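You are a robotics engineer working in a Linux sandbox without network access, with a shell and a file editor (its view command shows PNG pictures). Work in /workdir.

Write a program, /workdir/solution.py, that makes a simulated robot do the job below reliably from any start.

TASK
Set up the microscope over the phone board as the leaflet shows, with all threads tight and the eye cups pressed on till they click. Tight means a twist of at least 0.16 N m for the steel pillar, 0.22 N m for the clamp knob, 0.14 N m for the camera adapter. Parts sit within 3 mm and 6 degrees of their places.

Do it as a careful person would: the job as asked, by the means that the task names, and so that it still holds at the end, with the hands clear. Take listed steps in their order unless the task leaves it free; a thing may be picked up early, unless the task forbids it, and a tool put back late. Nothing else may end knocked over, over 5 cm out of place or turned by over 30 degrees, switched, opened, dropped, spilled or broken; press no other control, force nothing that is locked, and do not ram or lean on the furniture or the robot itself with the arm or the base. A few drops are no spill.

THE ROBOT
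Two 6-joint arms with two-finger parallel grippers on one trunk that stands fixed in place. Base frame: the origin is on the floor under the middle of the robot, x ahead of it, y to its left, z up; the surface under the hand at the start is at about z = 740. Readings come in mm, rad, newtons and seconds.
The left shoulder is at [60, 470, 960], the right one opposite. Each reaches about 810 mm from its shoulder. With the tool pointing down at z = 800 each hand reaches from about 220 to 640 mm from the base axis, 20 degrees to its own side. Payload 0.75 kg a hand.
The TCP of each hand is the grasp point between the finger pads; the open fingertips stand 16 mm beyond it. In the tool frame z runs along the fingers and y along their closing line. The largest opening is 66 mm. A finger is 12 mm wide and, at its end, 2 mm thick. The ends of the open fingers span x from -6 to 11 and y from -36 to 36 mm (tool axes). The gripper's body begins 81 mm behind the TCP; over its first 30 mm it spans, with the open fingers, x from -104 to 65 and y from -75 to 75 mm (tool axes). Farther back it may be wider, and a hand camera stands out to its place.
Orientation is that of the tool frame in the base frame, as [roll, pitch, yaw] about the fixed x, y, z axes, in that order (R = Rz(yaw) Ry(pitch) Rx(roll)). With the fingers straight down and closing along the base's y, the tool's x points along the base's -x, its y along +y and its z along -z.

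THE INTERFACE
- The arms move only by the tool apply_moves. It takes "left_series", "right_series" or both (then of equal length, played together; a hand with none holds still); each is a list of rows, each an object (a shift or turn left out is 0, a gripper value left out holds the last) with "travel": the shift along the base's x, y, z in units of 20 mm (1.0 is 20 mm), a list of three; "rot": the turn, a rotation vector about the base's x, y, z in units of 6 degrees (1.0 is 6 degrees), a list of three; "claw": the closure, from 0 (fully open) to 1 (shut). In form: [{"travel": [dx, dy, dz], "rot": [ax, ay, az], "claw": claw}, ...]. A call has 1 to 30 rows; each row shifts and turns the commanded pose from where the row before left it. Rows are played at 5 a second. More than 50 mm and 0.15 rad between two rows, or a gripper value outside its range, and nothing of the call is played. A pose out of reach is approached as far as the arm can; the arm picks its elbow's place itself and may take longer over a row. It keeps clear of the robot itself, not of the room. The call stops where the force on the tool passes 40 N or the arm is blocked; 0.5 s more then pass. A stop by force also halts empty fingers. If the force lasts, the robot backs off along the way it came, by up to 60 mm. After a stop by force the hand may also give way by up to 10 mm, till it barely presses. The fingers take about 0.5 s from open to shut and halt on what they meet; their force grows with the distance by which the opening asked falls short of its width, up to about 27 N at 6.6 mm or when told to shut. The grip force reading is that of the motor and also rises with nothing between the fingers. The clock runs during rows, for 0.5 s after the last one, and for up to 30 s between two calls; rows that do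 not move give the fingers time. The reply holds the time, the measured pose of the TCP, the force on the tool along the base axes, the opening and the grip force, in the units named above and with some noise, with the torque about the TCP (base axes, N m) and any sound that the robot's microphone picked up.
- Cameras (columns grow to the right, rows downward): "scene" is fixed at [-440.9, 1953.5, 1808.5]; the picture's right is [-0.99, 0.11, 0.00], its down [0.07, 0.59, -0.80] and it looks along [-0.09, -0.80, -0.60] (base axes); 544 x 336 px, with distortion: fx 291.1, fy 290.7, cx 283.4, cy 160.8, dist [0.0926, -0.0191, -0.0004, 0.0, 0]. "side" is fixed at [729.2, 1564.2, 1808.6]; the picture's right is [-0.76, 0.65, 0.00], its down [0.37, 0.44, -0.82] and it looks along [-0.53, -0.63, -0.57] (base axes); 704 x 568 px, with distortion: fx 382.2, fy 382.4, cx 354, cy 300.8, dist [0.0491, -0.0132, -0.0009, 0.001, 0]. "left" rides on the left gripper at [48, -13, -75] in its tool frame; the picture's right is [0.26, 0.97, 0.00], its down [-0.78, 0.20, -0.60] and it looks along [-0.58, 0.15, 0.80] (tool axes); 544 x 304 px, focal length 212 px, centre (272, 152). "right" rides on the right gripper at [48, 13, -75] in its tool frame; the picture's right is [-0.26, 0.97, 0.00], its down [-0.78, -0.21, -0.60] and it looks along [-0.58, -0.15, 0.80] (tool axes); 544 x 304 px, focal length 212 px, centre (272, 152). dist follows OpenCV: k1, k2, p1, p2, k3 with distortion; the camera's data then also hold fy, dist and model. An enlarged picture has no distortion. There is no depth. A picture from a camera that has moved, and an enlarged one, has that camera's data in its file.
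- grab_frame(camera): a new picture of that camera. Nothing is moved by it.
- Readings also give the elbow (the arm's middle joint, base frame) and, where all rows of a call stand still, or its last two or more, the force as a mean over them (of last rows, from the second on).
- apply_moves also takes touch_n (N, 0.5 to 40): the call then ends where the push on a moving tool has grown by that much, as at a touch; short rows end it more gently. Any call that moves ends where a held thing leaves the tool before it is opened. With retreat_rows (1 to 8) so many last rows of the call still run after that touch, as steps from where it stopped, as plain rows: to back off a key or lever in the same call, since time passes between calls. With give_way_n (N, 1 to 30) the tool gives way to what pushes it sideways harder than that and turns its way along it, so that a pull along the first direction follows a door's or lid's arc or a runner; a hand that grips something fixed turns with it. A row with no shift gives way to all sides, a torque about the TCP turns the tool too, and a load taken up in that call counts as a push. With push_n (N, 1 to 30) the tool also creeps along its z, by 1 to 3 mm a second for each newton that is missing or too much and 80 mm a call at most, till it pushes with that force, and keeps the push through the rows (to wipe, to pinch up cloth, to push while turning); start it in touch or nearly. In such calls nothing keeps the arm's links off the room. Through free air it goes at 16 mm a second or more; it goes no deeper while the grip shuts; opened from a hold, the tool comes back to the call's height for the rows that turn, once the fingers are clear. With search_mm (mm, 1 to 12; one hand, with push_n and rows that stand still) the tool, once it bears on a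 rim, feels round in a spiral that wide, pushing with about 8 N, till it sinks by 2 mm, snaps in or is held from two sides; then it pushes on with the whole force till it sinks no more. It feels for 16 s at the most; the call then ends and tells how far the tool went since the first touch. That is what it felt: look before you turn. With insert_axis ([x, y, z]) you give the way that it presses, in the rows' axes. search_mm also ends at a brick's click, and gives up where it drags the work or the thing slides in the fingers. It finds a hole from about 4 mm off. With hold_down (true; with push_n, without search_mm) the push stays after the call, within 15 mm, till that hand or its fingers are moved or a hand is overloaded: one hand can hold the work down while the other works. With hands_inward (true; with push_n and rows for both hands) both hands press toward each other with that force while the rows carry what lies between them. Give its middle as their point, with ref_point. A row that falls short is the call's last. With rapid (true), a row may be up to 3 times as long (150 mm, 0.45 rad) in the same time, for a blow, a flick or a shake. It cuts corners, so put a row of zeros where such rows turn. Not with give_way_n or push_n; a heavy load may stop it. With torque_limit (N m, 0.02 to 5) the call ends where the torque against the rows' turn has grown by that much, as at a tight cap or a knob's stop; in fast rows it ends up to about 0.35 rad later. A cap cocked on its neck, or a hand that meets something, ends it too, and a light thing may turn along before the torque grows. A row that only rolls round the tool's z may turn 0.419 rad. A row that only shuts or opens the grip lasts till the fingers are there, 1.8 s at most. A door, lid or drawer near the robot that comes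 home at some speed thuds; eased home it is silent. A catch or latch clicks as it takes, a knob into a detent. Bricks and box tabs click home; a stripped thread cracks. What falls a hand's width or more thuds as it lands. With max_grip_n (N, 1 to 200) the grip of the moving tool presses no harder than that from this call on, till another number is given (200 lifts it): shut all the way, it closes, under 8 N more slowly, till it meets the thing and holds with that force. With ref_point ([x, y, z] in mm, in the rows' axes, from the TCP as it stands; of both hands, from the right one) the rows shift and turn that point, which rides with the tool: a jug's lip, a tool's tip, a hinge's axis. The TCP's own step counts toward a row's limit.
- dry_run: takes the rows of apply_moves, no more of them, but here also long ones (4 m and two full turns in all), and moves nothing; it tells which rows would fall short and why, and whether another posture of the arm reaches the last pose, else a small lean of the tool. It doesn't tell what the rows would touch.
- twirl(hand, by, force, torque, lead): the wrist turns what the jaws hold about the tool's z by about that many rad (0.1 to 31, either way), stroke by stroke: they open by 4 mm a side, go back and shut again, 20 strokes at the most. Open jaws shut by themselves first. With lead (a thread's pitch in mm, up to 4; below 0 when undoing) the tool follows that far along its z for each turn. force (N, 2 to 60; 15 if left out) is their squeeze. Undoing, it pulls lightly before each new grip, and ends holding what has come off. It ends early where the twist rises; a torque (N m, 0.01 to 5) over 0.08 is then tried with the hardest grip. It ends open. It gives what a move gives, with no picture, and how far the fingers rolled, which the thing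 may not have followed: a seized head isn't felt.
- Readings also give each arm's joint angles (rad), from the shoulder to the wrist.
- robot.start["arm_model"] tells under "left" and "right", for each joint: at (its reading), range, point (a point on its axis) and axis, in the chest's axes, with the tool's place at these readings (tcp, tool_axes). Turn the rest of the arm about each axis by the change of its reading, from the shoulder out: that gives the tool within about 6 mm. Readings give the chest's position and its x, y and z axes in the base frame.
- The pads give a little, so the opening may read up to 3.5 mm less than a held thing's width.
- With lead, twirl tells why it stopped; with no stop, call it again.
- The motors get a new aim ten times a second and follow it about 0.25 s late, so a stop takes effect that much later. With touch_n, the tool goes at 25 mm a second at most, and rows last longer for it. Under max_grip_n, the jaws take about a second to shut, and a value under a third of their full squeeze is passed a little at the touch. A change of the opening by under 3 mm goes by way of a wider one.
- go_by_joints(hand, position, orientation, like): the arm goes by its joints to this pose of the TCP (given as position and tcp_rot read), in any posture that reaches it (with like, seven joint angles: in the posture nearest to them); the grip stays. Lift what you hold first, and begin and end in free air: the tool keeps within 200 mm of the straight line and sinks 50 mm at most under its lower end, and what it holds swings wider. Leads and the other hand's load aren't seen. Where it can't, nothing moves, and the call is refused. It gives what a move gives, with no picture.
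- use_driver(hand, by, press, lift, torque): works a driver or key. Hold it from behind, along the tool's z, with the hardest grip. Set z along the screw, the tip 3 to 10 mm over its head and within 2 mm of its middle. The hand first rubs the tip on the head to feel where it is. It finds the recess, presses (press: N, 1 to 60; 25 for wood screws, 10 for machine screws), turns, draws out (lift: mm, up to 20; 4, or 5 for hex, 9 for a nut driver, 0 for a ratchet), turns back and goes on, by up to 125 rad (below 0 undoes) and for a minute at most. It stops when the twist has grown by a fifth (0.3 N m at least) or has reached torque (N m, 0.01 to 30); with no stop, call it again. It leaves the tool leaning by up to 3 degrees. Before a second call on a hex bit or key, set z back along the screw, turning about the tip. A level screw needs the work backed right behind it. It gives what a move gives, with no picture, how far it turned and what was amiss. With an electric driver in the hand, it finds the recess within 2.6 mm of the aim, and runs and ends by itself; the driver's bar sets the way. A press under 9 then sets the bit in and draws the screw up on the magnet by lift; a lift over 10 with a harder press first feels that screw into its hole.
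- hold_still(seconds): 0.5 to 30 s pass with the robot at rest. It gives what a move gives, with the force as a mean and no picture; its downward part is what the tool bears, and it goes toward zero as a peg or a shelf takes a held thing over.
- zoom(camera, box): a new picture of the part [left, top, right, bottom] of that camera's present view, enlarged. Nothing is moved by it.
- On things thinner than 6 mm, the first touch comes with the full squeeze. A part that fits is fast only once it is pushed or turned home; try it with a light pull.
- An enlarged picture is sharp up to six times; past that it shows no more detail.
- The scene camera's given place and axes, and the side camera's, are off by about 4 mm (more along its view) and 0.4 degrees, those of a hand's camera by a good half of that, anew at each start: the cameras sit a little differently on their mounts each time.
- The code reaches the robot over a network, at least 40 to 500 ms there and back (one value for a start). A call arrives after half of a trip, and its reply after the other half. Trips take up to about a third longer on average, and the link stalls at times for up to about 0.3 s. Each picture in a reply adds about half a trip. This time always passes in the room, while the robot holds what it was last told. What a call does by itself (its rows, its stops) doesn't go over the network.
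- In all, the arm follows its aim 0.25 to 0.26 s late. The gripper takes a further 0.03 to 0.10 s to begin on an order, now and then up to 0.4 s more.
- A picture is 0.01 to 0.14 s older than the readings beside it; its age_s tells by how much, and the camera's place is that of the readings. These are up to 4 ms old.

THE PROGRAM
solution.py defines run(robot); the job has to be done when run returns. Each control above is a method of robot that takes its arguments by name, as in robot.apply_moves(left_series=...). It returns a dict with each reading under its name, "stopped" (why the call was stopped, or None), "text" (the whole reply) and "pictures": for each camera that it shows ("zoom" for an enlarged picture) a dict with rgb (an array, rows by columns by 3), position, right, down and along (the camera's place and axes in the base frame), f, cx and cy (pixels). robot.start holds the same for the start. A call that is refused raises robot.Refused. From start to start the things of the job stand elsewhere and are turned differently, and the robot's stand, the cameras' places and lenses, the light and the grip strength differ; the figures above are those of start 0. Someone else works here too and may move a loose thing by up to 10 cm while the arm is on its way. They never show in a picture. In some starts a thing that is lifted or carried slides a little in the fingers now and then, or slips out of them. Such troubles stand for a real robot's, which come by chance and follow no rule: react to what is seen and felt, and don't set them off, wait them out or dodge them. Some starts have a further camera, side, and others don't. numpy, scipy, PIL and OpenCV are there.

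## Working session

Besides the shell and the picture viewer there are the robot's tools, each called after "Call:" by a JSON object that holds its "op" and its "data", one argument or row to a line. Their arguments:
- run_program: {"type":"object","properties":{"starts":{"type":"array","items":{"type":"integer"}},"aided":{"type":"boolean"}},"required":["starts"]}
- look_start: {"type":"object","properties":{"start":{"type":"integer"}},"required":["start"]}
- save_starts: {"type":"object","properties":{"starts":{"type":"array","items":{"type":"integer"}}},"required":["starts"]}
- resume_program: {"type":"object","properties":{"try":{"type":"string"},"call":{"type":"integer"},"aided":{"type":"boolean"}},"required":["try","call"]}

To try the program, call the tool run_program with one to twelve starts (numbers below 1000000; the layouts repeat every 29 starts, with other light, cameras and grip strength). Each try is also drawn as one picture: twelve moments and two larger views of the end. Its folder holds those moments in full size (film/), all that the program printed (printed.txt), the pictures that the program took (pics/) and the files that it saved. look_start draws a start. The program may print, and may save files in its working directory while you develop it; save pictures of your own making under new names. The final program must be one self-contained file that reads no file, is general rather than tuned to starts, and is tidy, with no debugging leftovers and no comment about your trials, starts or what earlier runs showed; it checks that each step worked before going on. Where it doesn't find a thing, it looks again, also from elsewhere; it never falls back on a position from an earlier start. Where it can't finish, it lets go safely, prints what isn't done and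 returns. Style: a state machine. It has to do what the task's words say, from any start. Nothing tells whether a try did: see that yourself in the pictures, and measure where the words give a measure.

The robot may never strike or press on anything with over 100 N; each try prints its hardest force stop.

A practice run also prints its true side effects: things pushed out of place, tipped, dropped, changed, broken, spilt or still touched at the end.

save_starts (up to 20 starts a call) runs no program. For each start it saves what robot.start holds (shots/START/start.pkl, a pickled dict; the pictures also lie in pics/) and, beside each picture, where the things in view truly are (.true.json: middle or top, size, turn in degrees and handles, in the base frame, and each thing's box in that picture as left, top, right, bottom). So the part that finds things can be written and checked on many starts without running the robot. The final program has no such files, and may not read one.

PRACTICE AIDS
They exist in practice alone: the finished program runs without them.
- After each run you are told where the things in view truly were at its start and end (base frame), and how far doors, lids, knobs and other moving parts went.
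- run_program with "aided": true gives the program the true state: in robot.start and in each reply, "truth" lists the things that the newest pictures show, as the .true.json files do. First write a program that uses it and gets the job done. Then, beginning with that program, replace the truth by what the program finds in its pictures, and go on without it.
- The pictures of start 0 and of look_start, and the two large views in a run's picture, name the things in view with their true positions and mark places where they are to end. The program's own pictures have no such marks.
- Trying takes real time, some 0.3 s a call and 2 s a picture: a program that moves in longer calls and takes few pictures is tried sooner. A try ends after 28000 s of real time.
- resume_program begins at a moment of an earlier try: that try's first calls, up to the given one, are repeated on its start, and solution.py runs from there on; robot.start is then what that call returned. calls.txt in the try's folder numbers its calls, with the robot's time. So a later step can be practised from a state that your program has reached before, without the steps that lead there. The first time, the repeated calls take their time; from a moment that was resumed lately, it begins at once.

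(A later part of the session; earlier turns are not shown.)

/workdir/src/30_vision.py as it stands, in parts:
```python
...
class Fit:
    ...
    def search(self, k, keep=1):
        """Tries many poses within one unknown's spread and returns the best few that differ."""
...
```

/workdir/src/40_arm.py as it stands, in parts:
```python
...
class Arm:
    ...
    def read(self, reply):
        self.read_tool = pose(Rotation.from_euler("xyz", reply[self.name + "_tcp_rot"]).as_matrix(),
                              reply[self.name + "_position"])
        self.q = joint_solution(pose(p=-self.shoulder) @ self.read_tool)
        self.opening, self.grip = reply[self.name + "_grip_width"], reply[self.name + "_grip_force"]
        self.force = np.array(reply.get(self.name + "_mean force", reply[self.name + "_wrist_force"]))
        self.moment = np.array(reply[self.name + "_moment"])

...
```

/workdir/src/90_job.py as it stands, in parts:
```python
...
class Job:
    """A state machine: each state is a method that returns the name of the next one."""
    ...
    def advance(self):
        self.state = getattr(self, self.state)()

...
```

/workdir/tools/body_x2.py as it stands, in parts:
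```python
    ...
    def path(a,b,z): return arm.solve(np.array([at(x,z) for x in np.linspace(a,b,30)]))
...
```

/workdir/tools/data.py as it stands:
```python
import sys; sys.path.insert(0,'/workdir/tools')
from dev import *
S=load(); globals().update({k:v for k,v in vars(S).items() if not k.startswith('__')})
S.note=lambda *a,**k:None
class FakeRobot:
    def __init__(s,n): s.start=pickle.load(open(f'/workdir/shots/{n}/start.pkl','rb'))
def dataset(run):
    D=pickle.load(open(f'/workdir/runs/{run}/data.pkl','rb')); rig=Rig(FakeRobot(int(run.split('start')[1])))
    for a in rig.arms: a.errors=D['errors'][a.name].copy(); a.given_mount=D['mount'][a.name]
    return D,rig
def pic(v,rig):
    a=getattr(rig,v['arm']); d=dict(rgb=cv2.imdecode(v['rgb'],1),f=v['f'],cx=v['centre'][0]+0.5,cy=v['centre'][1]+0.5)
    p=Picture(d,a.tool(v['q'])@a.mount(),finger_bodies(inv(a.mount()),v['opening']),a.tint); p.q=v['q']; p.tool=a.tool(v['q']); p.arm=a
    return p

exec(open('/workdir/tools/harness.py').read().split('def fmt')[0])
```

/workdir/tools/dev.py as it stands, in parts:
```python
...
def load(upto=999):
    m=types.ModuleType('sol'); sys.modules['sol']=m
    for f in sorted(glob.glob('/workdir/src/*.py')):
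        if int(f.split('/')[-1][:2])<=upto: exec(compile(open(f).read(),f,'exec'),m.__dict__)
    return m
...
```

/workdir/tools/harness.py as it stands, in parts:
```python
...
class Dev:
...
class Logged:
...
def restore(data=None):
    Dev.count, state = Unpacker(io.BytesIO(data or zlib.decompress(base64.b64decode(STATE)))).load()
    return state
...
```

```bash
cd /workdir && cat src/90_job.py; cat tools/harness.py tools/xlib.py; cat tools/new.sh tools/res.sh; cat tools/body_r.py tools/body_s.py; cat build.py
```

```text
# --------------------------------------------------------------------------
# The job
# --------------------------------------------------------------------------

class Step:
    """One part of the leaflet: `on` is the number of the step that brings its host, or None for the base."""

    def __init__(self, name, on, seat, rise, **fastening):
        self.name, self.on, self.seat, self.rise, self.fastening = name, on, seat, rise, fastening
        self.thing, self.done = None, False


def leaflet():
    return [
        Step("stage mat", None, shift(STAGE_X, 0, PLATE), 3),
        Step("phone board", 0, shift(0, 0, 8), 1.2),
        Step("spot lamp", None, shift(STAGE_X, SOCKET_Y, PLATE) @ turn_z(-90 * DEG), 16),
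        Step("spot lamp", None, shift(STAGE_X, -SOCKET_Y, PLATE) @ turn_z(90 * DEG), 16),
        Step("steel pillar", None, shift(STUD_X, 0, PLATE), 14.2, twist=0.16, thread=6.3),
        Step("red collar", 4, shift(0, 0, 95.3), 62.7),
        Step("focus arm", 4, shift(0, 0, 120.3), 37.7),
        Step("brass washer", 4, shift(0, 0, 160.3), 12.7),
        Step("clamp knob", 4, shift(0, 0, 165.3), 7.7, twist=0.22, thread=4.0),
        Step("microscope head", 6, shift(RING_X, 0, -26), 44),
        Step("camera adapter", 9, shift(PORT_X, 0, 110), 8.2, twist=0.14, thread=4.0),
        Step("blue camera", 10, shift(0, 0, 15), 19),
        Step("eyepiece", 9, TUBES[0] @ shift(0, 0, -21.5), 21.5),
        Step("eyepiece", 9, TUBES[1] @ shift(0, 0, -21.5), 21.5),
        Step("eye cup", 12, shift(0, 0, 44), 6, click=True),
        Step("eye cup", 13, shift(0, 0, 44), 6, click=True),
    ]


class Job:
    """A state machine: each state is a method that returns the name of the next one."""

    def __init__(self, robot):
        self.rig, self.scene, self.steps = Rig(robot), Scene(), leaflet()
        self.planner, self.hands = Planner(self.rig, self.scene), Hands(self.scene)
        self.state, self.calibration, self.bare, self.step, self.leg = "find_base", None, None, None, None
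        self.cleared = False

    def run(self):
        while self.state:
            self.advance()

    def advance(self):
        self.state = getattr(self, self.state)()

    def find_base(self):
        rig, scene, arm = self.rig, self.scene, self.rig.right
        scene.blocks = [block((185, -900, 700), (900, 900, 915)), block((680, -900, 700), (1000, 900, 1030)),
                        block((-200, -900, 700), (1000, -610, 1600))]
        for each in rig.arms:
            each.jump(each.q)
        for spot in ((480, -110), (440, -250), (440, 20), (560, -110)):
            scene.go(arm, self.nearest_view(arm, scene.viewpoints(arm, np.r_[spot, TABLE], 310, 370, OPEN)), OPEN)
            picture = arm.snap()
            start = picture.T
            for _, T, _ in Search([picture], []).candidates("base", lambda cells: cells[..., 0] < 700, 4):
                self.scene.base, picture.T = Thing("base", T), start
                self.calibration = Calibration(rig, self.scene.base)
                if self.calibration.learn(arm, picture):
                    return "calibrate"
        raise Trouble("the base was not found")

    @staticmethod
    def nearest_view(arm, postures):
        if not len(postures):
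            raise Trouble(f"the {arm.name} arm has nowhere to look from")
        return min(postures, key=lambda q: norm((q - arm.goal) * LEVERS) + 1500 * arm.camera(q)[2, 2])

    def calibrate(self):
        scene, calibration = self.scene, self.calibration
        for arm in self.rig.arms:
            for _ in range(14):
                postures = scene.viewpoints(arm, self.scene.base.middle, 240, 380, OPEN, 55 * DEG)
                scene.go(arm, calibration.most_telling(arm, postures), OPEN)
                calibration.learn(arm, arm.snap(self.scene.base.corners(10 if calibration.count(arm) > 2 else 45)))
                if calibration.count(arm, fingers=True) < 2:
                    calibration.learn_fingers(arm, arm.snap(box=[136, 40, 408, 192]))
                if calibration.count(arm) >= 7:
                    break
            else:
                raise Trouble(f"the {arm.name} arm could not be calibrated")
            note(arm.name, arm.errors[:6] / DEG, arm.errors[6:12], arm.errors[12:] / DEG, self.scene.base.T[:2, 3], heading(self.scene.base.T) / DEG)  # DEV
        return "survey"

    def scan(self, cells):
        """Pictures that between them show these cells of the table."""
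        pictures, left = [], np.ones(len(cells), bool)
        for arm in sorted(self.rig.arms, key=lambda each: each.parked):
            other = [each for each in self.rig.arms if each is not arm][0]
            own = np.linalg.norm(cells - arm.shoulder, axis=1) < np.linalg.norm(cells - other.shoulder, axis=1) + 60
            lens = self.rig.blank(EYE, finger_bodies(inv(arm.mount()), 0), 152)
            for _ in range(8):
                wanted = cells[left & own]
                if not len(wanted):
                    break
                targets = wanted[self.scene.random.choice(len(wanted), 4)]
                postures = np.vstack([self.scene.viewpoints(arm, t, 280, 400, 0, 45 * DEG, 22 * DEG)[:40] for t in targets])
                shown = [self.shown(lens, arm.camera(q), cells) for q in postures]
                gains = [(s & left).sum() - norm((q - arm.goal) * LEVERS) / 150 for s, q in zip(shown, postures)]
                if not shown or not (shown[np.argmax(gains)] & left & own).any():
                    break
                self.scene.go(arm, postures[np.argmax(gains)], 0)
                pictures += [arm.snap(box=[u, 0, u + 272, 152]) for u in (0, 272)]
                left &= ~shown[np.argmax(gains)]
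                note("scan", arm.name, left.sum(), (left & own).sum())  # DEV
                if (left & own).sum() < 0.02 * len(cells):
                    break
        return pictures

    @staticmethod
    def shown(lens, camera, cells):
        good = np.ones(len(cells), bool)
        for points in (cells, cells + 40 * UP):
            local = apply(inv(camera), points)
            pixels = lens.project(local)
            good &= (local[:, 2] > 50) & lens.inside(pixels, 8) & (lens.sample(lens.clear * 1.0, pixels[:, None] / 2)[:, 0, 0] > 0.9)
        return good & (np.linalg.norm(local, axis=1) < 520) & (unit(camera[:3, 3] - cells)[:, 2] > 0.6)

    def survey(self):
        cells = table_grid(35, (215, -660), (740, 450)).reshape(-1, 3)
        names = [step.name for step in self.steps] + ["leaflet", "lamp holder"]
        pictures = self.scan(cells)
        search = Search(pictures, [self.scene.base])
        self.scene.things = [self.scene.base] + search.find(names)
        self.scene.blocks = search.blocks()
        self.bare = search.cells[cv2.erode(search.bare.astype(np.uint8), np.ones((13, 13))) > 0][::3]
        note("blocks", [(b.shape.low, b.shape.high) for b in self.scene.blocks])  # DEV
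        save_survey(pictures)  # DEV
        return "clear"

    def loose(self):
        """The parts that still lie on the table."""
        return [thing for thing in self.scene.things if thing.name in HOLDS and not thing.host]

    def in_the_way(self, thing, built):
        """The part that has to be moved now so that this one can be taken when its turn comes."""
        def cost(obstacles):
            return self.planner.costs(thing, Place(thing.T), obstacles).min()
        names, around = [step.name for step in self.steps], self.scene.obstacles(thing)
        turn, others = names.index(thing.name), [other for other in self.loose() if other is not thing]
        gone = [other for other in others if names.index(other.name) <= turn]
        later = cost([body for body in around if body not in gone] + built[:turn])
        others.sort(key=lambda other: norm(other.middle - thing.middle))
        for k, mover in enumerate([thing] + others[:4] if later > 7 else []):
            if cost([body for body in around if body not in others[:k]]) + 6 < later:
                return mover

    def clear(self):
        """Moves parts aside that the growing stand or a neighbour would put out of reach."""
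        built = []
        for step in self.steps:
            built.append(Thing(step.name, (self.scene.base if step.on is None else built[step.on]).T @ step.seat))
        for thing in self.loose():
            mover = self.in_the_way(thing, built)
            if mover:
                self.step = next(step for step in self.steps if step.name == mover.name and not step.done)
                target = Place(self.step.seat, built[self.step.on] if self.step.on is not None else self.scene.base,
                               self.step.rise)
                away = np.min([np.linalg.norm(self.bare - T[:3, 3], axis=1) for T in (thing.T, built[4].T)], axis=0)
                cost, self.leg = self.planner.plan(mover, Place(mover.T), target, self.bare[away > 190], False)
                if np.isfinite(cost):
                    note(*self.leg.info, "aside for", thing.name)  # DEV
                    return "take"
        self.cleared = True
        return "plan"

    def place_of(self, step):
        host = self.scene.base if step.on is None else self.steps[step.on].thing
        return Place(step.seat, host, step.rise, **step.fastening)

    def plan(self):
        """Chooses the next carry. Of two like parts and their two places, the handiest pair comes first."""
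        steps = [step for step in self.steps if not step.done]
        if not steps:
            return "finish"
        if not self.cleared:
            return "clear"
        steps = [step for step in steps if step.name == steps[0].name]
        free = [t for t in self.scene.named(steps[0].name) if not any(t is step.thing for step in self.steps)]
        pairs = [(step, step.thing) for step in steps if step.thing] or list(itertools.product(steps, free))
        for direct in (True, None):
            ways = [self.planner.plan(thing, Place(thing.seat, thing.host, step.rise) if thing.host else Place(thing.T),
                                      self.place_of(step), self.bare, direct) + (step,) for step, thing in pairs]
            cost, self.leg, self.step = min(ways, key=lambda way: way[0])
            if cost < Planner.STOP + 4:
                break
        if not np.isfinite(cost):
            raise Trouble(f"no way was found to bring the {self.step.name} to its place")
        note(*self.leg.info)  # DEV
        self.step.thing = self.leg.thing
        return "take"

    def take(self):
        self.hands.take(self.leg)
        return "hover"

    def hover(self):
        self.hands.hover(self.leg)
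        return "put"

    def put(self):
        leg = self.leg
        if not leg.target.host:
            self.hands.lower(leg)
            return "release"
        self.hands.enter(leg)
        return "screw" if leg.target.twist else "press" if leg.target.click else "sink"

    def sink(self):
        self.hands.sink(self.leg)
        return "release"

    def screw(self):
        Screwing(self.hands, self.leg).run()
        return "release"

    def press(self):
        self.hands.press(self.leg)
        return "release"

    def release(self):
        leg = self.leg
        self.hands.let_go(leg)
        if not leg.target.host:
            self.hands.eyes.on_table(leg.arm, leg.thing)
            return "plan"
        self.scene.mount(leg.thing, leg.target.host, leg.target.seat)
        return "check"

    def check(self):
        leg, step, eyes = self.leg, self.step, self.hands.eyes
        _, T = eyes.on_stand(leg.arm, leg.arm.snap(leg.thing.corners(25)), leg.thing, spread(1.5, 3, 2, 3))
        note("TRUTH", truth(step.name), truth("focus arm"), truth("microscope head"))  # DEV
        T = leg.thing.T if T is None else T
        miss = offset(leg.thing.T, T)
        if step.name not in ROUND:
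            self.scene.mount(leg.thing, leg.target.host, leg.target.seat @ nudge(miss * (1, 1, 0, 0, 0, 1)))
        if leg.target.twist:
            eyes.find_stand(leg.arm)
        step.done = leg.target.seat is step.seat
        return "plan"

    def finish(self):
        for arm in self.rig.arms:
            self.scene.park(arm)
# ---------------------------------------------------------------- development harness
import pickle, time, zlib, base64, io, traceback, hashlib
np.set_printoptions(precision=2, suppress=True, linewidth=200)
class Dev:
    robot = None; count = 0; t0 = time.process_time(); shots = 0; quiet = False; dir = ''
def overlay(fit, text=''):
    ims = []
    for pic in fit.pictures[:4]:
        im = (255 * (pic.rgb[..., ::-1] / 255.) ** 0.7).astype(np.uint8)
        for b in fit.bodies:
            x, px, n, w, _ = pic.outline(b, fit.solids)
            if len(x) == 0: continue
            pl, cl = pic.crossings(px, n, 3); hit = (cl * np.exp(-0.5 * (pl / 1.2) ** 2)).max(1)
            for p, h in zip(px, hit):
                cv2.circle(im, tuple(np.round(p * 16).astype(int).tolist()), 12, (0, 255, 0) if h > 0.35 else (0, 0, 255), -1, cv2.LINE_AA, 4)
        ims.append(im[::-1, ::-1].copy())
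    im = np.vstack(ims); cv2.putText(im, text[:70], (3, 14), 0, 0.45, (0, 255, 255), 1)
    return im
def fmt(a):
    if isinstance(a, (float, np.floating)): return '%.2f' % a
    return str(a).replace('\n', ' ')
def note(*args, fit=None):
    text = ' '.join(fmt(a) for a in args)
    tag = ''
    if fit is not None and not Dev.quiet:
        Dev.shots += 1; tag = 'f%03d ' % Dev.shots
        cv2.imwrite(Dev.dir + 'f%03d.jpg' % Dev.shots, overlay(fit, tag + text), [cv2.IMWRITE_JPEG_QUALITY, 88])
    with open(Dev.dir + 'notes.txt', 'a') as f:
        f.write('[%d %.0fs cpu%.0f] %s%s\n' % (Dev.count, Dev.robot.time if Dev.robot else 0, time.process_time() - Dev.t0, tag, text))
class Logged:
    def __init__(self, robot):
        self._r, self.Refused, self.start, self.time, self.truth = robot, robot.Refused, robot.start, 0, []
        Dev.robot = self; self._log('start', {}, robot.start)
    def _log(self, name, kw, r):
        if isinstance(r, dict):
            self.time = r.get('time_s', self.time); self.truth = r.get('truth', self.truth)
            r = dict(r); r['pictures'] = {k: {**p, 'rgb': hashlib.md5(np.ascontiguousarray(p['rgb'])).hexdigest()} for k, p in r.get('pictures', {}).items()}
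        with open(Dev.dir + 'calls.pkl', 'ab') as f: pickle.dump((name, kw, r), f)
    def __getattr__(self, name):
        def call(**kw):
            Dev.count += 1
            try: r = getattr(self._r, name)(**kw)
            except self.Refused as e:
                self._log(name, kw, str(e)); note('REFUSED', name, str(e)[:200]); raise
            self._log(name, kw, r)
            known = ('time_s', 'position', 'tcp_rot', 'force', 'moment', 'grip_width', 'joint angles', 'elbow', 'chest axes', 'joints allow', 'head pan')
            odd = [l for l in r['text'].split('\n') if not any(k in l.split(':')[0] for k in known)]
            if name not in ('zoom', 'grab_frame') and (odd or r['stopped']): note('REPLY', name, r['stopped'], ' | '.join(odd)[:400])
            return r
        return call
class Packer(pickle.Pickler):
    def persistent_id(self, o):
        if isinstance(o, Logged): return 'robot'
        if isinstance(o, Shape):
            for k, s in SHAPES.items():
                if s is o: return 'shape:' + k
        if isinstance(o, Picture): return 'none'
        if isinstance(o, type) and globals().get(o.__name__) is o and o.__module__ == Dev.__module__: return 'class:' + o.__name__
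class Unpacker(pickle.Unpickler):
    def persistent_load(self, k):
        if k == 'robot': return Dev.robot
        if k == 'none': return None
        return SHAPES[k[6:]] if k.startswith('shape:') else globals()[k[6:]]
def save_survey(pictures):
    pickle.dump([dict(rgb=cv2.imencode('.png',p.rgb)[1],T=p.T,f=p.f,centre=p.centre,tint=p.tint,blockers=[b.T for b in p.blockers]) for p in pictures],open('survey.pkl','wb'))
def checkpoint(state, tag):
    with open(Dev.dir + 'state_%04d_%s.pkl' % (Dev.count, tag.replace(' ', '_')), 'wb') as f: Packer(f).dump((Dev.count, state))
def restore(data=None):
    Dev.count, state = Unpacker(io.BytesIO(data or zlib.decompress(base64.b64decode(STATE)))).load()
    return state
def run(robot):
    try: main(Logged(robot))
    except Exception: note(traceback.format_exc()); print(traceback.format_exc()[-150:])
def resumed(robot):
    job=restore()
    for a in job.rig.arms:
        if a.name+'_position' in robot.start: a.read(robot.start)
    return job
def side_look(job,point,tag,dist=130,el=12,arm=None,r=25):
    arm=job.rig.left; sc=job.scene
    if getattr(job,'watching',None)!=tag:
        Q=np.vstack([sc.viewpoints(arm,point,dist,dist+120,OPEN,88*DEG,0*DEG,15) for _ in range(6)])
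        o=job.rig.right; mid,rad=o.balls(o.q[None],o.opening); 
        def ok(q):
            m,r=arm.balls(q[None],OPEN); return (np.linalg.norm(m[0][:,None]-mid[0],axis=2)-r[:,None]-rad).min()>50
        Q=[q for q in Q if ok(q)]
        q=min(Q,key=lambda q:abs(arm.camera(q)[2,2]+np.sin(el*DEG))*500+norm(arm.camera(q)[:3,3]-point))
        arm.parked=False; arm.travel(sc.route(arm,q,OPEN),opening=OPEN); job.watching=tag
    return arm.snap(point+np.array(list(itertools.product((-r,r),repeat=3))))
D6=np.r_[1,1,1,57.3,57.3,57.3]
def truth(name): return [(t['centre'],t['yaw'],t['tilt'],t['foot_top_z']) for t in Dev.robot.truth if t['name']==name]
#!/bin/bash
# new.sh 'lambda job: ...' [body]
python3 - "${1:-lambda j: False}" "${2:-/workdir/tools/body_r.py}" <<'PY'
import sys
open('/tmp/body.py','w').write(open(sys.argv[2]).read().replace('%STOP%',sys.argv[1]))
PY
cd /workdir; python3 build.py dev /tmp/body.py
#!/bin/bash
# res.sh RUN CALL 'lambda job: ...' [body]
f=$(ls -t /workdir/runs/$1/state_$(printf %04d $2)_*.pkl | head -1)
python3 - "$3" "${4:-/workdir/tools/body_r.py}" <<'PY'
import sys
open('/tmp/body.py','w').write(open(sys.argv[2]).read().replace('%STOP%',sys.argv[1]))
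PY
cd /workdir; echo $f; python3 build.py dev /tmp/body.py $f
STOP_AT = %STOP%
def main(robot):
    job=restore() if 'STATE' in globals() else Job(robot)
    for a in job.rig.arms:
        if a.name+'_position' in robot.start and 'STATE' in globals(): a.read(robot.start)
    while job.state:
        checkpoint(job, job.state)
        note("STATE", job.state, job.step and job.step.name)
        if STOP_AT(job): break
        job.advance()
STOP_AT = %STOP%
def main(robot):
    job=resumed(robot) if 'STATE' in globals() else Job(robot)
    if 'STATE' not in globals():
        for st in job.steps[:4]: st.done=True
    while job.state:
        checkpoint(job, job.state)
        note("STATE", job.state, job.step and job.step.name)
        if STOP_AT(job): break
        job.advance()
"""build.py final | build.py dev BODY.py [state.pkl]"""
import sys,glob,re,base64,zlib
src=''.join(open(f).read() for f in sorted(glob.glob('/workdir/src/*.py')))
if sys.argv[1]=='final':
    out=''.join(l for l in src.splitlines(True) if not l.rstrip().endswith('# DEV'))
else:
    out=src+'\n\n'+open('/workdir/tools/harness.py').read()
    if len(sys.argv)>3: out+='\nSTATE=%r\n'%base64.b64encode(zlib.compress(open(sys.argv[3],'rb').read())).decode()
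    out+='\n'+open('/workdir/tools/xlib.py').read()+open(sys.argv[2]).read()
compile(out,'solution.py','exec'); open('/workdir/solution.py','w').write(out); print(len(out.splitlines()),'lines')
```

View /workdir/leaflet_a.png

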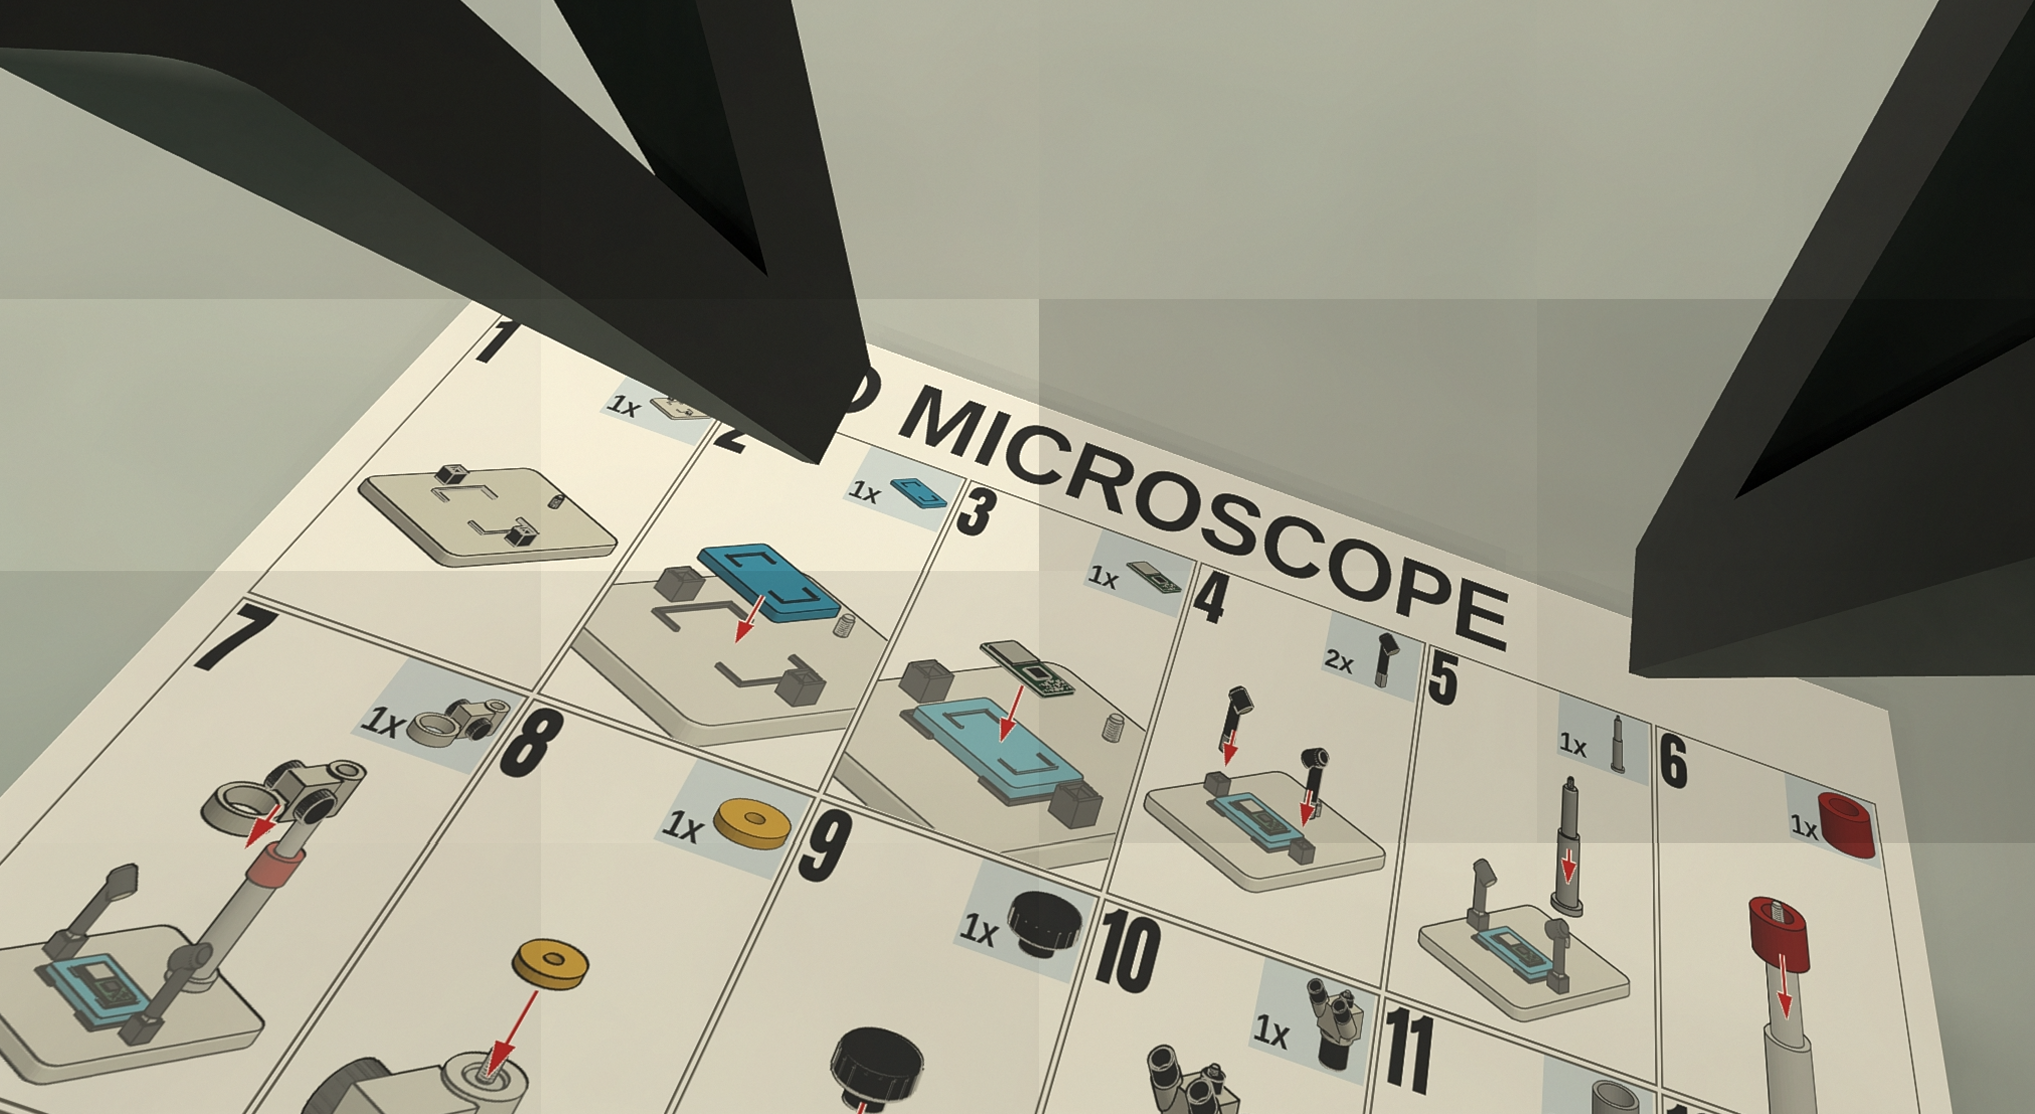

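View /workdir/leaflet_b.png

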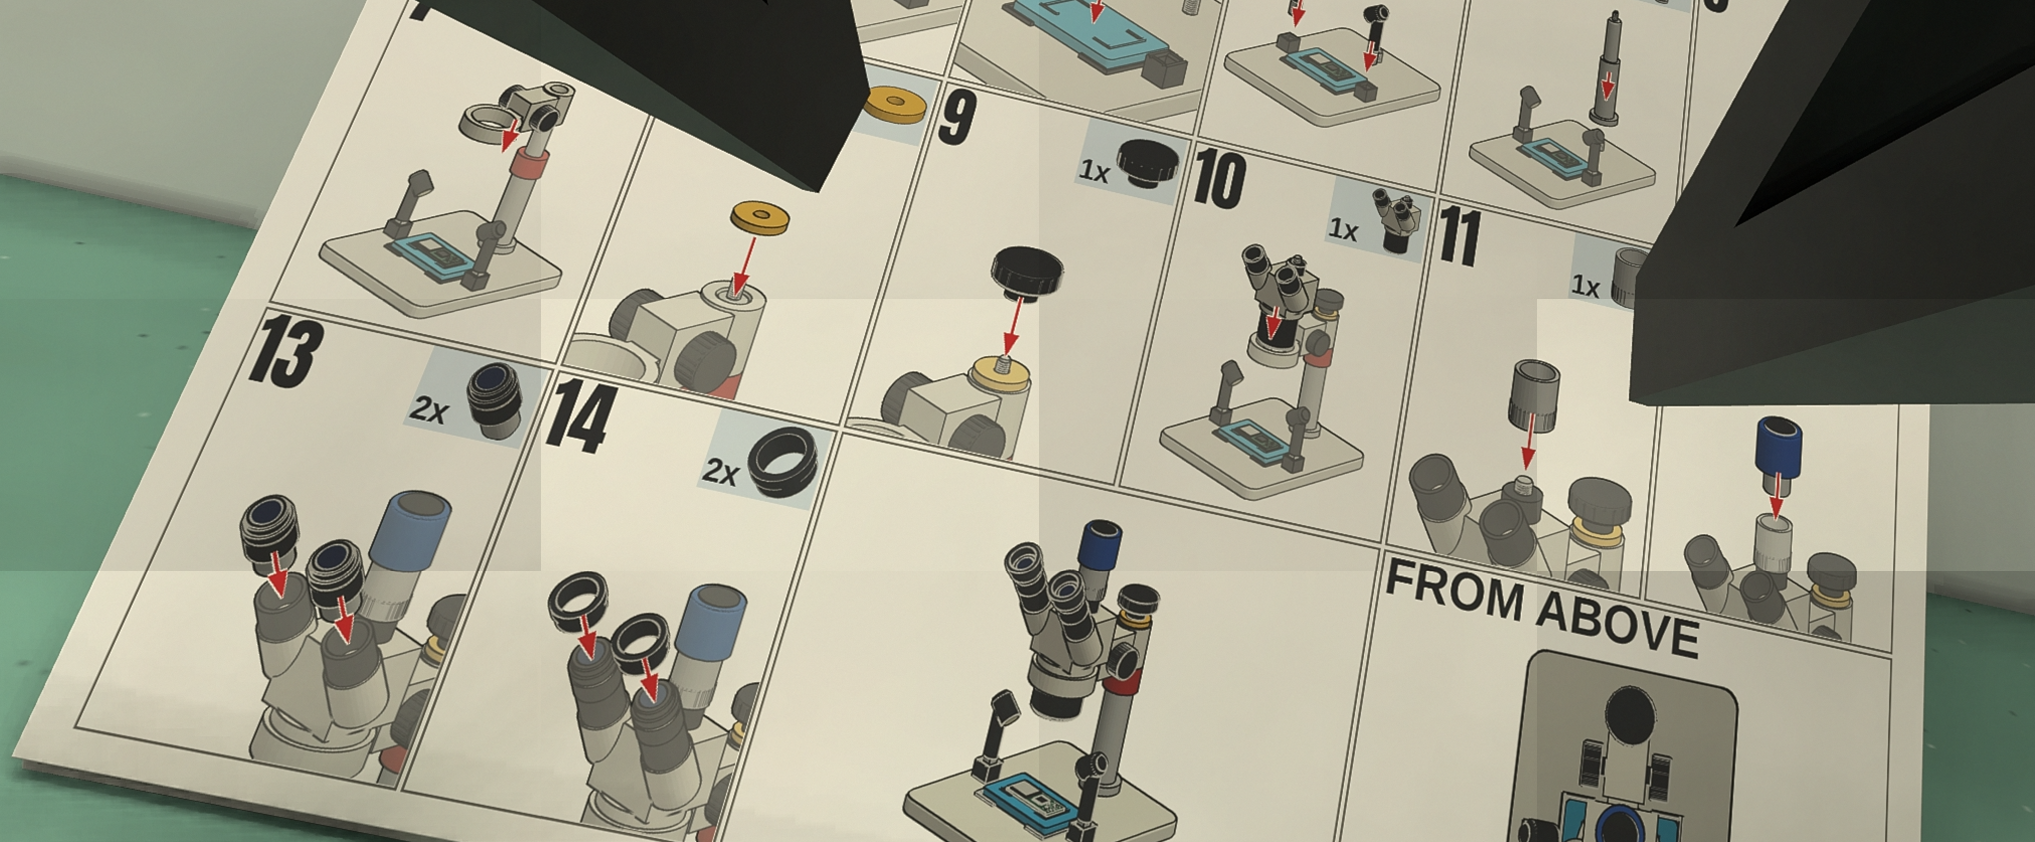

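```bash
cd /workdir && ls runs | tail -20; ls runs/028_start9 | head -50; ls runs/028_start9/pics | head; ls runs/028_start9/pics | wc -l; cat tools/n.py tools/dev.py tools/calls.py; df -h /workdir | tail -1
```

```text
015_start0
015_start13
015_start18
016_start0
017_start0
018_start0
019_start0
019_start13
020_start13
021_start13
022_start13
023_start13
024_start13
025_start13
026_start13
027_start13
028_start13
028_start14
028_start16
028_start9
calls.pkl
calls.txt
f001.jpg
f002.jpg
f003.jpg
f004.jpg
f005.jpg
f006.jpg
f007.jpg
f008.jpg
f009.jpg
f010.jpg
f011.jpg
f012.jpg
f013.jpg
f014.jpg
f015.jpg
f016.jpg
f017.jpg
f018.jpg
f019.jpg
f020.jpg
f021.jpg
f022.jpg
f023.jpg
f024.jpg
f025.jpg
f026.jpg
f027.jpg
f028.jpg
f029.jpg
f030.jpg
f031.jpg
f032.jpg
f033.jpg
f034.jpg
f035.jpg
f036.jpg
f037.jpg
f038.jpg
f039.jpg
f040.jpg
f041.jpg
f042.jpg
f043.jpg
f044.jpg
f045.jpg
f046.jpg
f047.jpg
f048.jpg
000_left.json
000_left.png
000_right.json
000_right.png
000_scene.json
000_scene.png
000_side.json
000_side.png
007_right.json
007_right.png
174
"""n.py RUN [from [to]] [-k regex to keep] [-x regex to drop]"""
import sys,re,glob
a=sys.argv[1:]; keep=drop=None
if '-k' in a: i=a.index('-k'); keep=a[i+1]; del a[i:i+2]
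if '-x' in a: i=a.index('-x'); drop=a[i+1]; del a[i:i+2]
lo=int(a[1]) if len(a)>1 else 0; hi=int(a[2]) if len(a)>2 else 10**9
for l in open('/workdir/runs/%s/notes.txt'%a[0].replace('_','_start')):
    m=re.match(r'\[(\d+) (\d+)s cpu(\d+)\] (.*)',l)
    if not m or not lo<=int(m[1])<=hi: continue
    t=m[4]
    if re.search(r'None head pan, tilt: \S+ \S+$|^f\d+ (learn|fingers|confirm)|^scan',t): continue
    if keep and not re.search(keep,t): continue
    if drop and re.search(drop,t): continue
    t=re.sub(r' +',' ',t).replace('[ ','[').replace(' ]',']')
    print(m[1],t[-420:] if 'Traceback' in t else t[:230])
import glob,pickle,sys,types,time
import numpy as np,cv2
np.set_printoptions(precision=2,suppress=True,linewidth=170)
def load(upto=999):
    m=types.ModuleType('sol'); sys.modules['sol']=m
    for f in sorted(glob.glob('/workdir/src/*.py')):
        if int(f.split('/')[-1][:2])<=upto: exec(compile(open(f).read(),f,'exec'),m.__dict__)
    return m
def picT(p):
    T=np.eye(4); R=np.array([p['right'],p['down'],p['along']]).T; u,_,v=np.linalg.svd(R); T[:3,:3]=u@v; T[:3,3]=p['position']; return T
def shots(run):
    "list of (picture data, last readings, camera)"
    L=pickle.load(open(f'/workdir/runs/{run}/log.pkl','rb')); out=[]; last=None
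    for n,kw,r,qc in L:
        if 'left_position' in r: last=r
        if n in('zoom','grab_frame'): out.append((list(r['pictures'].values())[0],last,kw['camera'],qc))
    return out
def draw(pic,bodies,others=(),k=2,rot=True,text='',gain=1.0):
    im=cv2.resize((255*(pic.rgb[...,::-1]/255.)**(1/gain)).astype(np.uint8),None,fx=k,fy=k,interpolation=cv2.INTER_CUBIC)
    for b in bodies:
        x,px,n,w,_=pic.outline(b,list(bodies)+list(others))
        if len(x)==0: continue
        pl,cl=pic.crossings(px,n,3); hit=(cl*np.exp(-0.5*(pl/1.2)**2)).max(1)
        for p,h in zip(px,hit):
            cv2.circle(im,tuple(np.round(((p+0.5)*k-0.5)*16).astype(int).tolist()),int(16*(1.0 if k>=2 else 0.6)),(0,255,0) if h>0.35 else (0,0,255),-1,cv2.LINE_AA,4)
    if rot: im=im[::-1,::-1].copy()
    cv2.putText(im,text,(3,14),0,0.5,(0,255,255),1)
    return im
def mont(ims,cols,out='/tmp/m.png'):
    H=max(i.shape[0] for i in ims);W=max(i.shape[1] for i in ims); rows=(len(ims)+cols-1)//cols
    M=np.zeros((rows*H,cols*W,3),np.uint8)
    for k,im in enumerate(ims): M[k//cols*H:k//cols*H+im.shape[0],k%cols*W:k%cols*W+im.shape[1]]=im
    cv2.imwrite(out,M)
"""calls.py RUN first last [arm]: readings of the logged calls"""
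import sys; sys.path.insert(0,'/workdir/tools')
from data import *
def calls(run):
    out=[]
    with open(f'/workdir/runs/{run}/calls.pkl','rb') as f:
        while True:
            try: out.append(pickle.load(f))
            except EOFError: return out
if __name__=='__main__':
    C=calls(sys.argv[1]); import re
    first=int(re.match(r'\[(\d+)',open(f'/workdir/runs/{sys.argv[1]}/notes.txt').readline()).group(1))
    arm=sys.argv[4]
    for k,(n,kw,r) in enumerate(C):
        k+=first
        if int(sys.argv[2])<=k<=int(sys.argv[3]):
            if isinstance(r,str): print(k,n,r[:100]); continue
            if arm+'_position' in r:
                print(k,n[:5],len(kw.get(arm+'_series',[])),'%.1f'%r['time_s'],np.array(r[arm+'_position']),(np.array(r[arm+'_joint angles'])[[0,1,3,4,5,6]]*1000).astype(int),np.array(r[arm+'_wrist_force']),np.array(r[arm+'_moment']),r[arm+'_grip_width'],r[arm+'_grip_force'],r['stopped'] or '')
            else: print(k,n,[(p.get('age_s'),np.array(p['position'])) for p in r['pictures'].values()])
/dev/vda        252G  2.6G   79G   4% /
```

```bash
cd /workdir && cat > tools/rp.py <<'EOF'
"""offline replay: from rp import *; job=at('028_start9',392); job.advance() ..."""
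import glob,pickle,sys,types,hashlib,re,os
import numpy as np,cv2
from PIL import Image
np.set_printoptions(precision=2,suppress=True,linewidth=170)
S=types.ModuleType('sol'); sys.modules['sol']=S
for f in sorted(glob.glob('/workdir/src/*.py'))+['/workdir/tools/harness.py','/workdir/tools/xlib.py']:
    exec(compile(open(f).read(),f,'exec'),S.__dict__)
def calls(run):
    out=[]
    with open(f'/workdir/runs/{run}/calls.pkl','rb') as f:
        while True:
            try: out.append(pickle.load(f))
            except EOFError: return out
def first(run): return int(re.match(r'\[(\d+)',open(f'/workdir/runs/{run}/notes.txt').readline()).group(1))
def index(run):
    p=f'/workdir/runs/{run}/md5.pkl'
    if not os.path.exists(p):
        pickle.dump({hashlib.md5(np.ascontiguousarray(np.array(Image.open(f).convert('RGB')))).hexdigest():f for f in glob.glob(f'/workdir/runs/{run}/pics/*.png')},open(p,'wb'))
    return pickle.load(open(p,'rb'))
class End(BaseException): pass
class Fake:
    class Refused(Exception): pass
    def __init__(self,run,at):
        self.C,self.k0,self.ix=calls(run),first(run),index(run); self.k=at-self.k0; self.start=self.reply(0)
    def reply(self,k):
        r=self.C[k][2]
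        if isinstance(r,str): raise self.Refused(r)
        r=dict(r); r['pictures']={n:{**p,'rgb':np.array(Image.open(self.ix[p['rgb']]).convert('RGB'))} for n,p in r['pictures'].items() if p['rgb'] in self.ix}
        return r
    def __getattr__(self,name):
        def call(**kw):
            self.k+=1
            if self.k>=len(self.C) or self.C[self.k][0]!=name: raise End(f'call {self.k+self.k0}: {name}')
            return self.reply(self.k)
        return call
def at(run,call,quiet=False):
    run=run.replace('_','_start') if 'start' not in run else run
    os.makedirs('/tmp/rp',exist_ok=True); os.system('rm -f /tmp/rp/*'); S.Dev.dir='/tmp/rp/'; S.Dev.shots=0; S.Dev.quiet=quiet; os.chdir('/tmp/rp')
    S.Logged._log=lambda self,n,kw,r: isinstance(r,dict) and (setattr(self,'truth',r.get('truth',self.truth)))
    fake=Fake(run,call); robot=S.Logged(fake)
    if call==0: return S.Job(robot)
    f=sorted(glob.glob(f'/workdir/runs/{run}/state_{call:04d}_*.pkl'),key=os.path.getmtime)[-1]
    return S.restore(open(f,'rb').read())
def notes(x=None):
    for l in open('/tmp/rp/notes.txt'):
        if not (x and re.search(x,l)) and 'head pan' not in l: print(re.sub(r' +',' ',l.rstrip())[:220])
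def steps(job,n=1):
    try:
        for _ in range(n): job.advance()
    except End as e: print('END',e)
def mont(files,cols,out='/tmp/m.png'):
    ims=[cv2.imread(f) if isinstance(f,str) else f for f in files]
    H=max(i.shape[0] for i in ims);W=max(i.shape[1] for i in ims); rows=(len(ims)+cols-1)//cols
    M=np.zeros((rows*H,cols*W,3),np.uint8)
    for k,im in enumerate(ims): M[k//cols*H:k//cols*H+im.shape[0],k%cols*W:k%cols*W+im.shape[1]]=im
    cv2.imwrite(out,M)
def show(cols,*ns): mont(['/tmp/rp/f%03d.jpg'%n for n in ns],cols)
EOF
ls runs/028_start14/state* runs/028_start16/state* | sed 's/.*runs.//' | tr '\n' ' '; PYTHONPATH=tools python3 - <<'EOF'
from rp import *
job=at('028_9',406); steps(job); notes()
EOF
python3 tools/n.py 028_9 392; python3 tools/n.py 028_14 -k 'found|blocks|STATE|right|left'
```

```text
028_start14/state_0000_find_base.pkl 028_start14/state_0006_calibrate.pkl 028_start14/state_0044_survey.pkl 028_start14/state_0080_clear.pkl 028_start14/state_0080_plan.pkl 028_start16/state_0000_find_base.pkl 028_start16/state_0006_calibrate.pkl 028_start16/state_0046_survey.pkl 028_start16/state_0076_clear.pkl 028_start16/state_0076_plan.pkl 028_start16/state_0076_take.pkl 028_start16/state_0087_hover.pkl 028_start16/state_0089_put.pkl 028_start16/state_0106_screw.pkl 028_start16/state_0245_release.pkl 028_start16/state_0247_check.pkl 028_start16/state_0250_plan.pkl 028_start16/state_0250_take.pkl 028_start16/state_0264_hover.pkl 028_start16/state_0267_put.pkl 028_start16/state_0279_sink.pkl 028_start16/state_0285_release.pkl 028_start16/state_0287_check.pkl 028_start16/state_0288_plan.pkl 392 f108 table clamp knob 0.78 [-0.28 -0.1 0.26 -0.01 -0.04 -0.]
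392 STATE plan clamp knob
392 plan clamp knob right tilt 45 hold 6 total 2.85 pick 0.64 put 1.80 stop 0 [540.25 -117.49 923.3]
392 STATE take clamp knob
396 f109 table clamp knob 0.86 [-0.67 -1.09 -1.15 0.15 0.09 0.]
404 close 38.00 39.60 32.90
405 lifted lag [0.1 -7.04 4.46 7.04 -4.15 -3.44] [3.1 5.6 -3.6]
406 f110 hand clamp knob 0.83 [0.5 0. 0.59 0.76 -0.5 -0.] open 38.00
406 STATE hover clamp knob
406 sights [10. 5.79 0.6]
408 f111 hand clamp knob 0.74 [0.17 -0.04 -0.03 0.01 -0.14 -0.] open 38.00
408 f112 stand steel pillar 0.57 of 16 arm [1.13 0.9 0.82 -0.28 -0.2 0.9] play [-0.04 -0.16 -0.14 0.12 -0.03 0.]
408 STATE put clamp knob
414 peck 0 [0. 0.] [0.39 -0.26 7.48] [0.14 -0.04 7.51] [2. -0.3 4.3] 38.00
418 peck 1 [-0.41 0.37] [-0.27 0.4 9.18] [-0.07 -0.49 7.82] [6.1 2.2 3.8] 38.00
420 f113 hand clamp knob 0.72 [-0.4 0.15 0.28 0.37 -0.74 -0.] open 38.00
420 f114 stand steel pillar 0.67 of 11 arm [0.79 -1.49 1.06 -0.37 -0.12 -0.22] play [-0.03 -0.01 -0. 0.01 -0.02 -0.]
425 REPLY apply_moves stopped in row 1 (right hand): the force on the tool passed its limit at 40 N (the readings are from after the stop); the commanded pose is now the measured one stops so far: 1, the hardest at 40 N | stopped in r
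425 ^^^^^^^^^ File "solution.py", line 1097, in settle self.follow([self.goal]) ~~~~~~~~~~~^^^^^^^^^^^^^ File "solution.py", line 1074, in follow raise Blocked(f"the {self.name} arm was stopped: {reply['stopped']}") <run_path>.Blocked: the right arm was stopped: stopped in row 1 (right hand): the force on the tool passed its limit at 40 N (the readings are from after the stop); the commanded pose is now the measured one 
0 STATE find_base None
6 STATE calibrate None
23 right [-0.52 -0.22 0.57 3.9 -1.02 3.02] [0.56 -0.45 3.43 -2.31 -1.69 -0.33] [-0.11 -0.15 0.23] [465.13 -157.76] 0.77
44 left [0.74 0.33 -0.15 -0.04 3.4 -2.53] [0.37 1.17 1.59 0.82 1.28 2.32] [-0.01 -0.02 0.13] [465.91 -160.47] 0.56
44 STATE survey None
80 found leaflet [622.3 -223.15 740.52] 154995.44 0.86
80 found focus arm [516.32 290.81 740.5] 6877.36 0.90
80 found microscope head [543.43 -611.9 740.95] 4116.84 0.73
80 found stage mat [274.8 -95.17 739.8] 6853.71 0.87
80 found lamp holder [518.64 -476.01 739.99] 5336.93 0.82
80 found blue camera [299.56 -383.97 740.44] 4272.91 0.91
80 found eye cup [290.85 -283.29 740.01] 2242.95 0.86
80 found clamp knob [490.72 105.94 740.02] 2061.02 0.95
80 found spot lamp [426.29 -354.39 743.66] 1833.13 0.80
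80 found spot lamp [224.75 -541.1 744.15] 1202.60 0.77
80 found eyepiece [525.39 -376.88 739.8] 1170.67 0.77
80 found eye cup [592.8 -498.04 738.91] 1167.48 0.85
80 found eyepiece [396.71 -435.13 739.66] 1085.51 0.71
80 found brass washer [571.36 123.31 739.94] 1103.16 0.92
80 found red collar [368.12 95.27 739.91] 742.92 0.91
80 blocks [(array([-200., -945., 0.]), array([1200., -742., 1600.])), (array([190., -730., 740.]), array([196., -526., 785.])), (array([238., 140., 740.]), array([310., 212., 785.])), (array([520., 362., 740.]), array([682., 518., 78
80 STATE clear None
80 STATE plan NoneTraceback (most recent call last):
  File "<stdin>", line 1, in <module>
  File "/workdir/tools/rp.py", line 3, in <module>
    import numpy as np,cv2
ModuleNotFoundError: No module named 'cv2'
```

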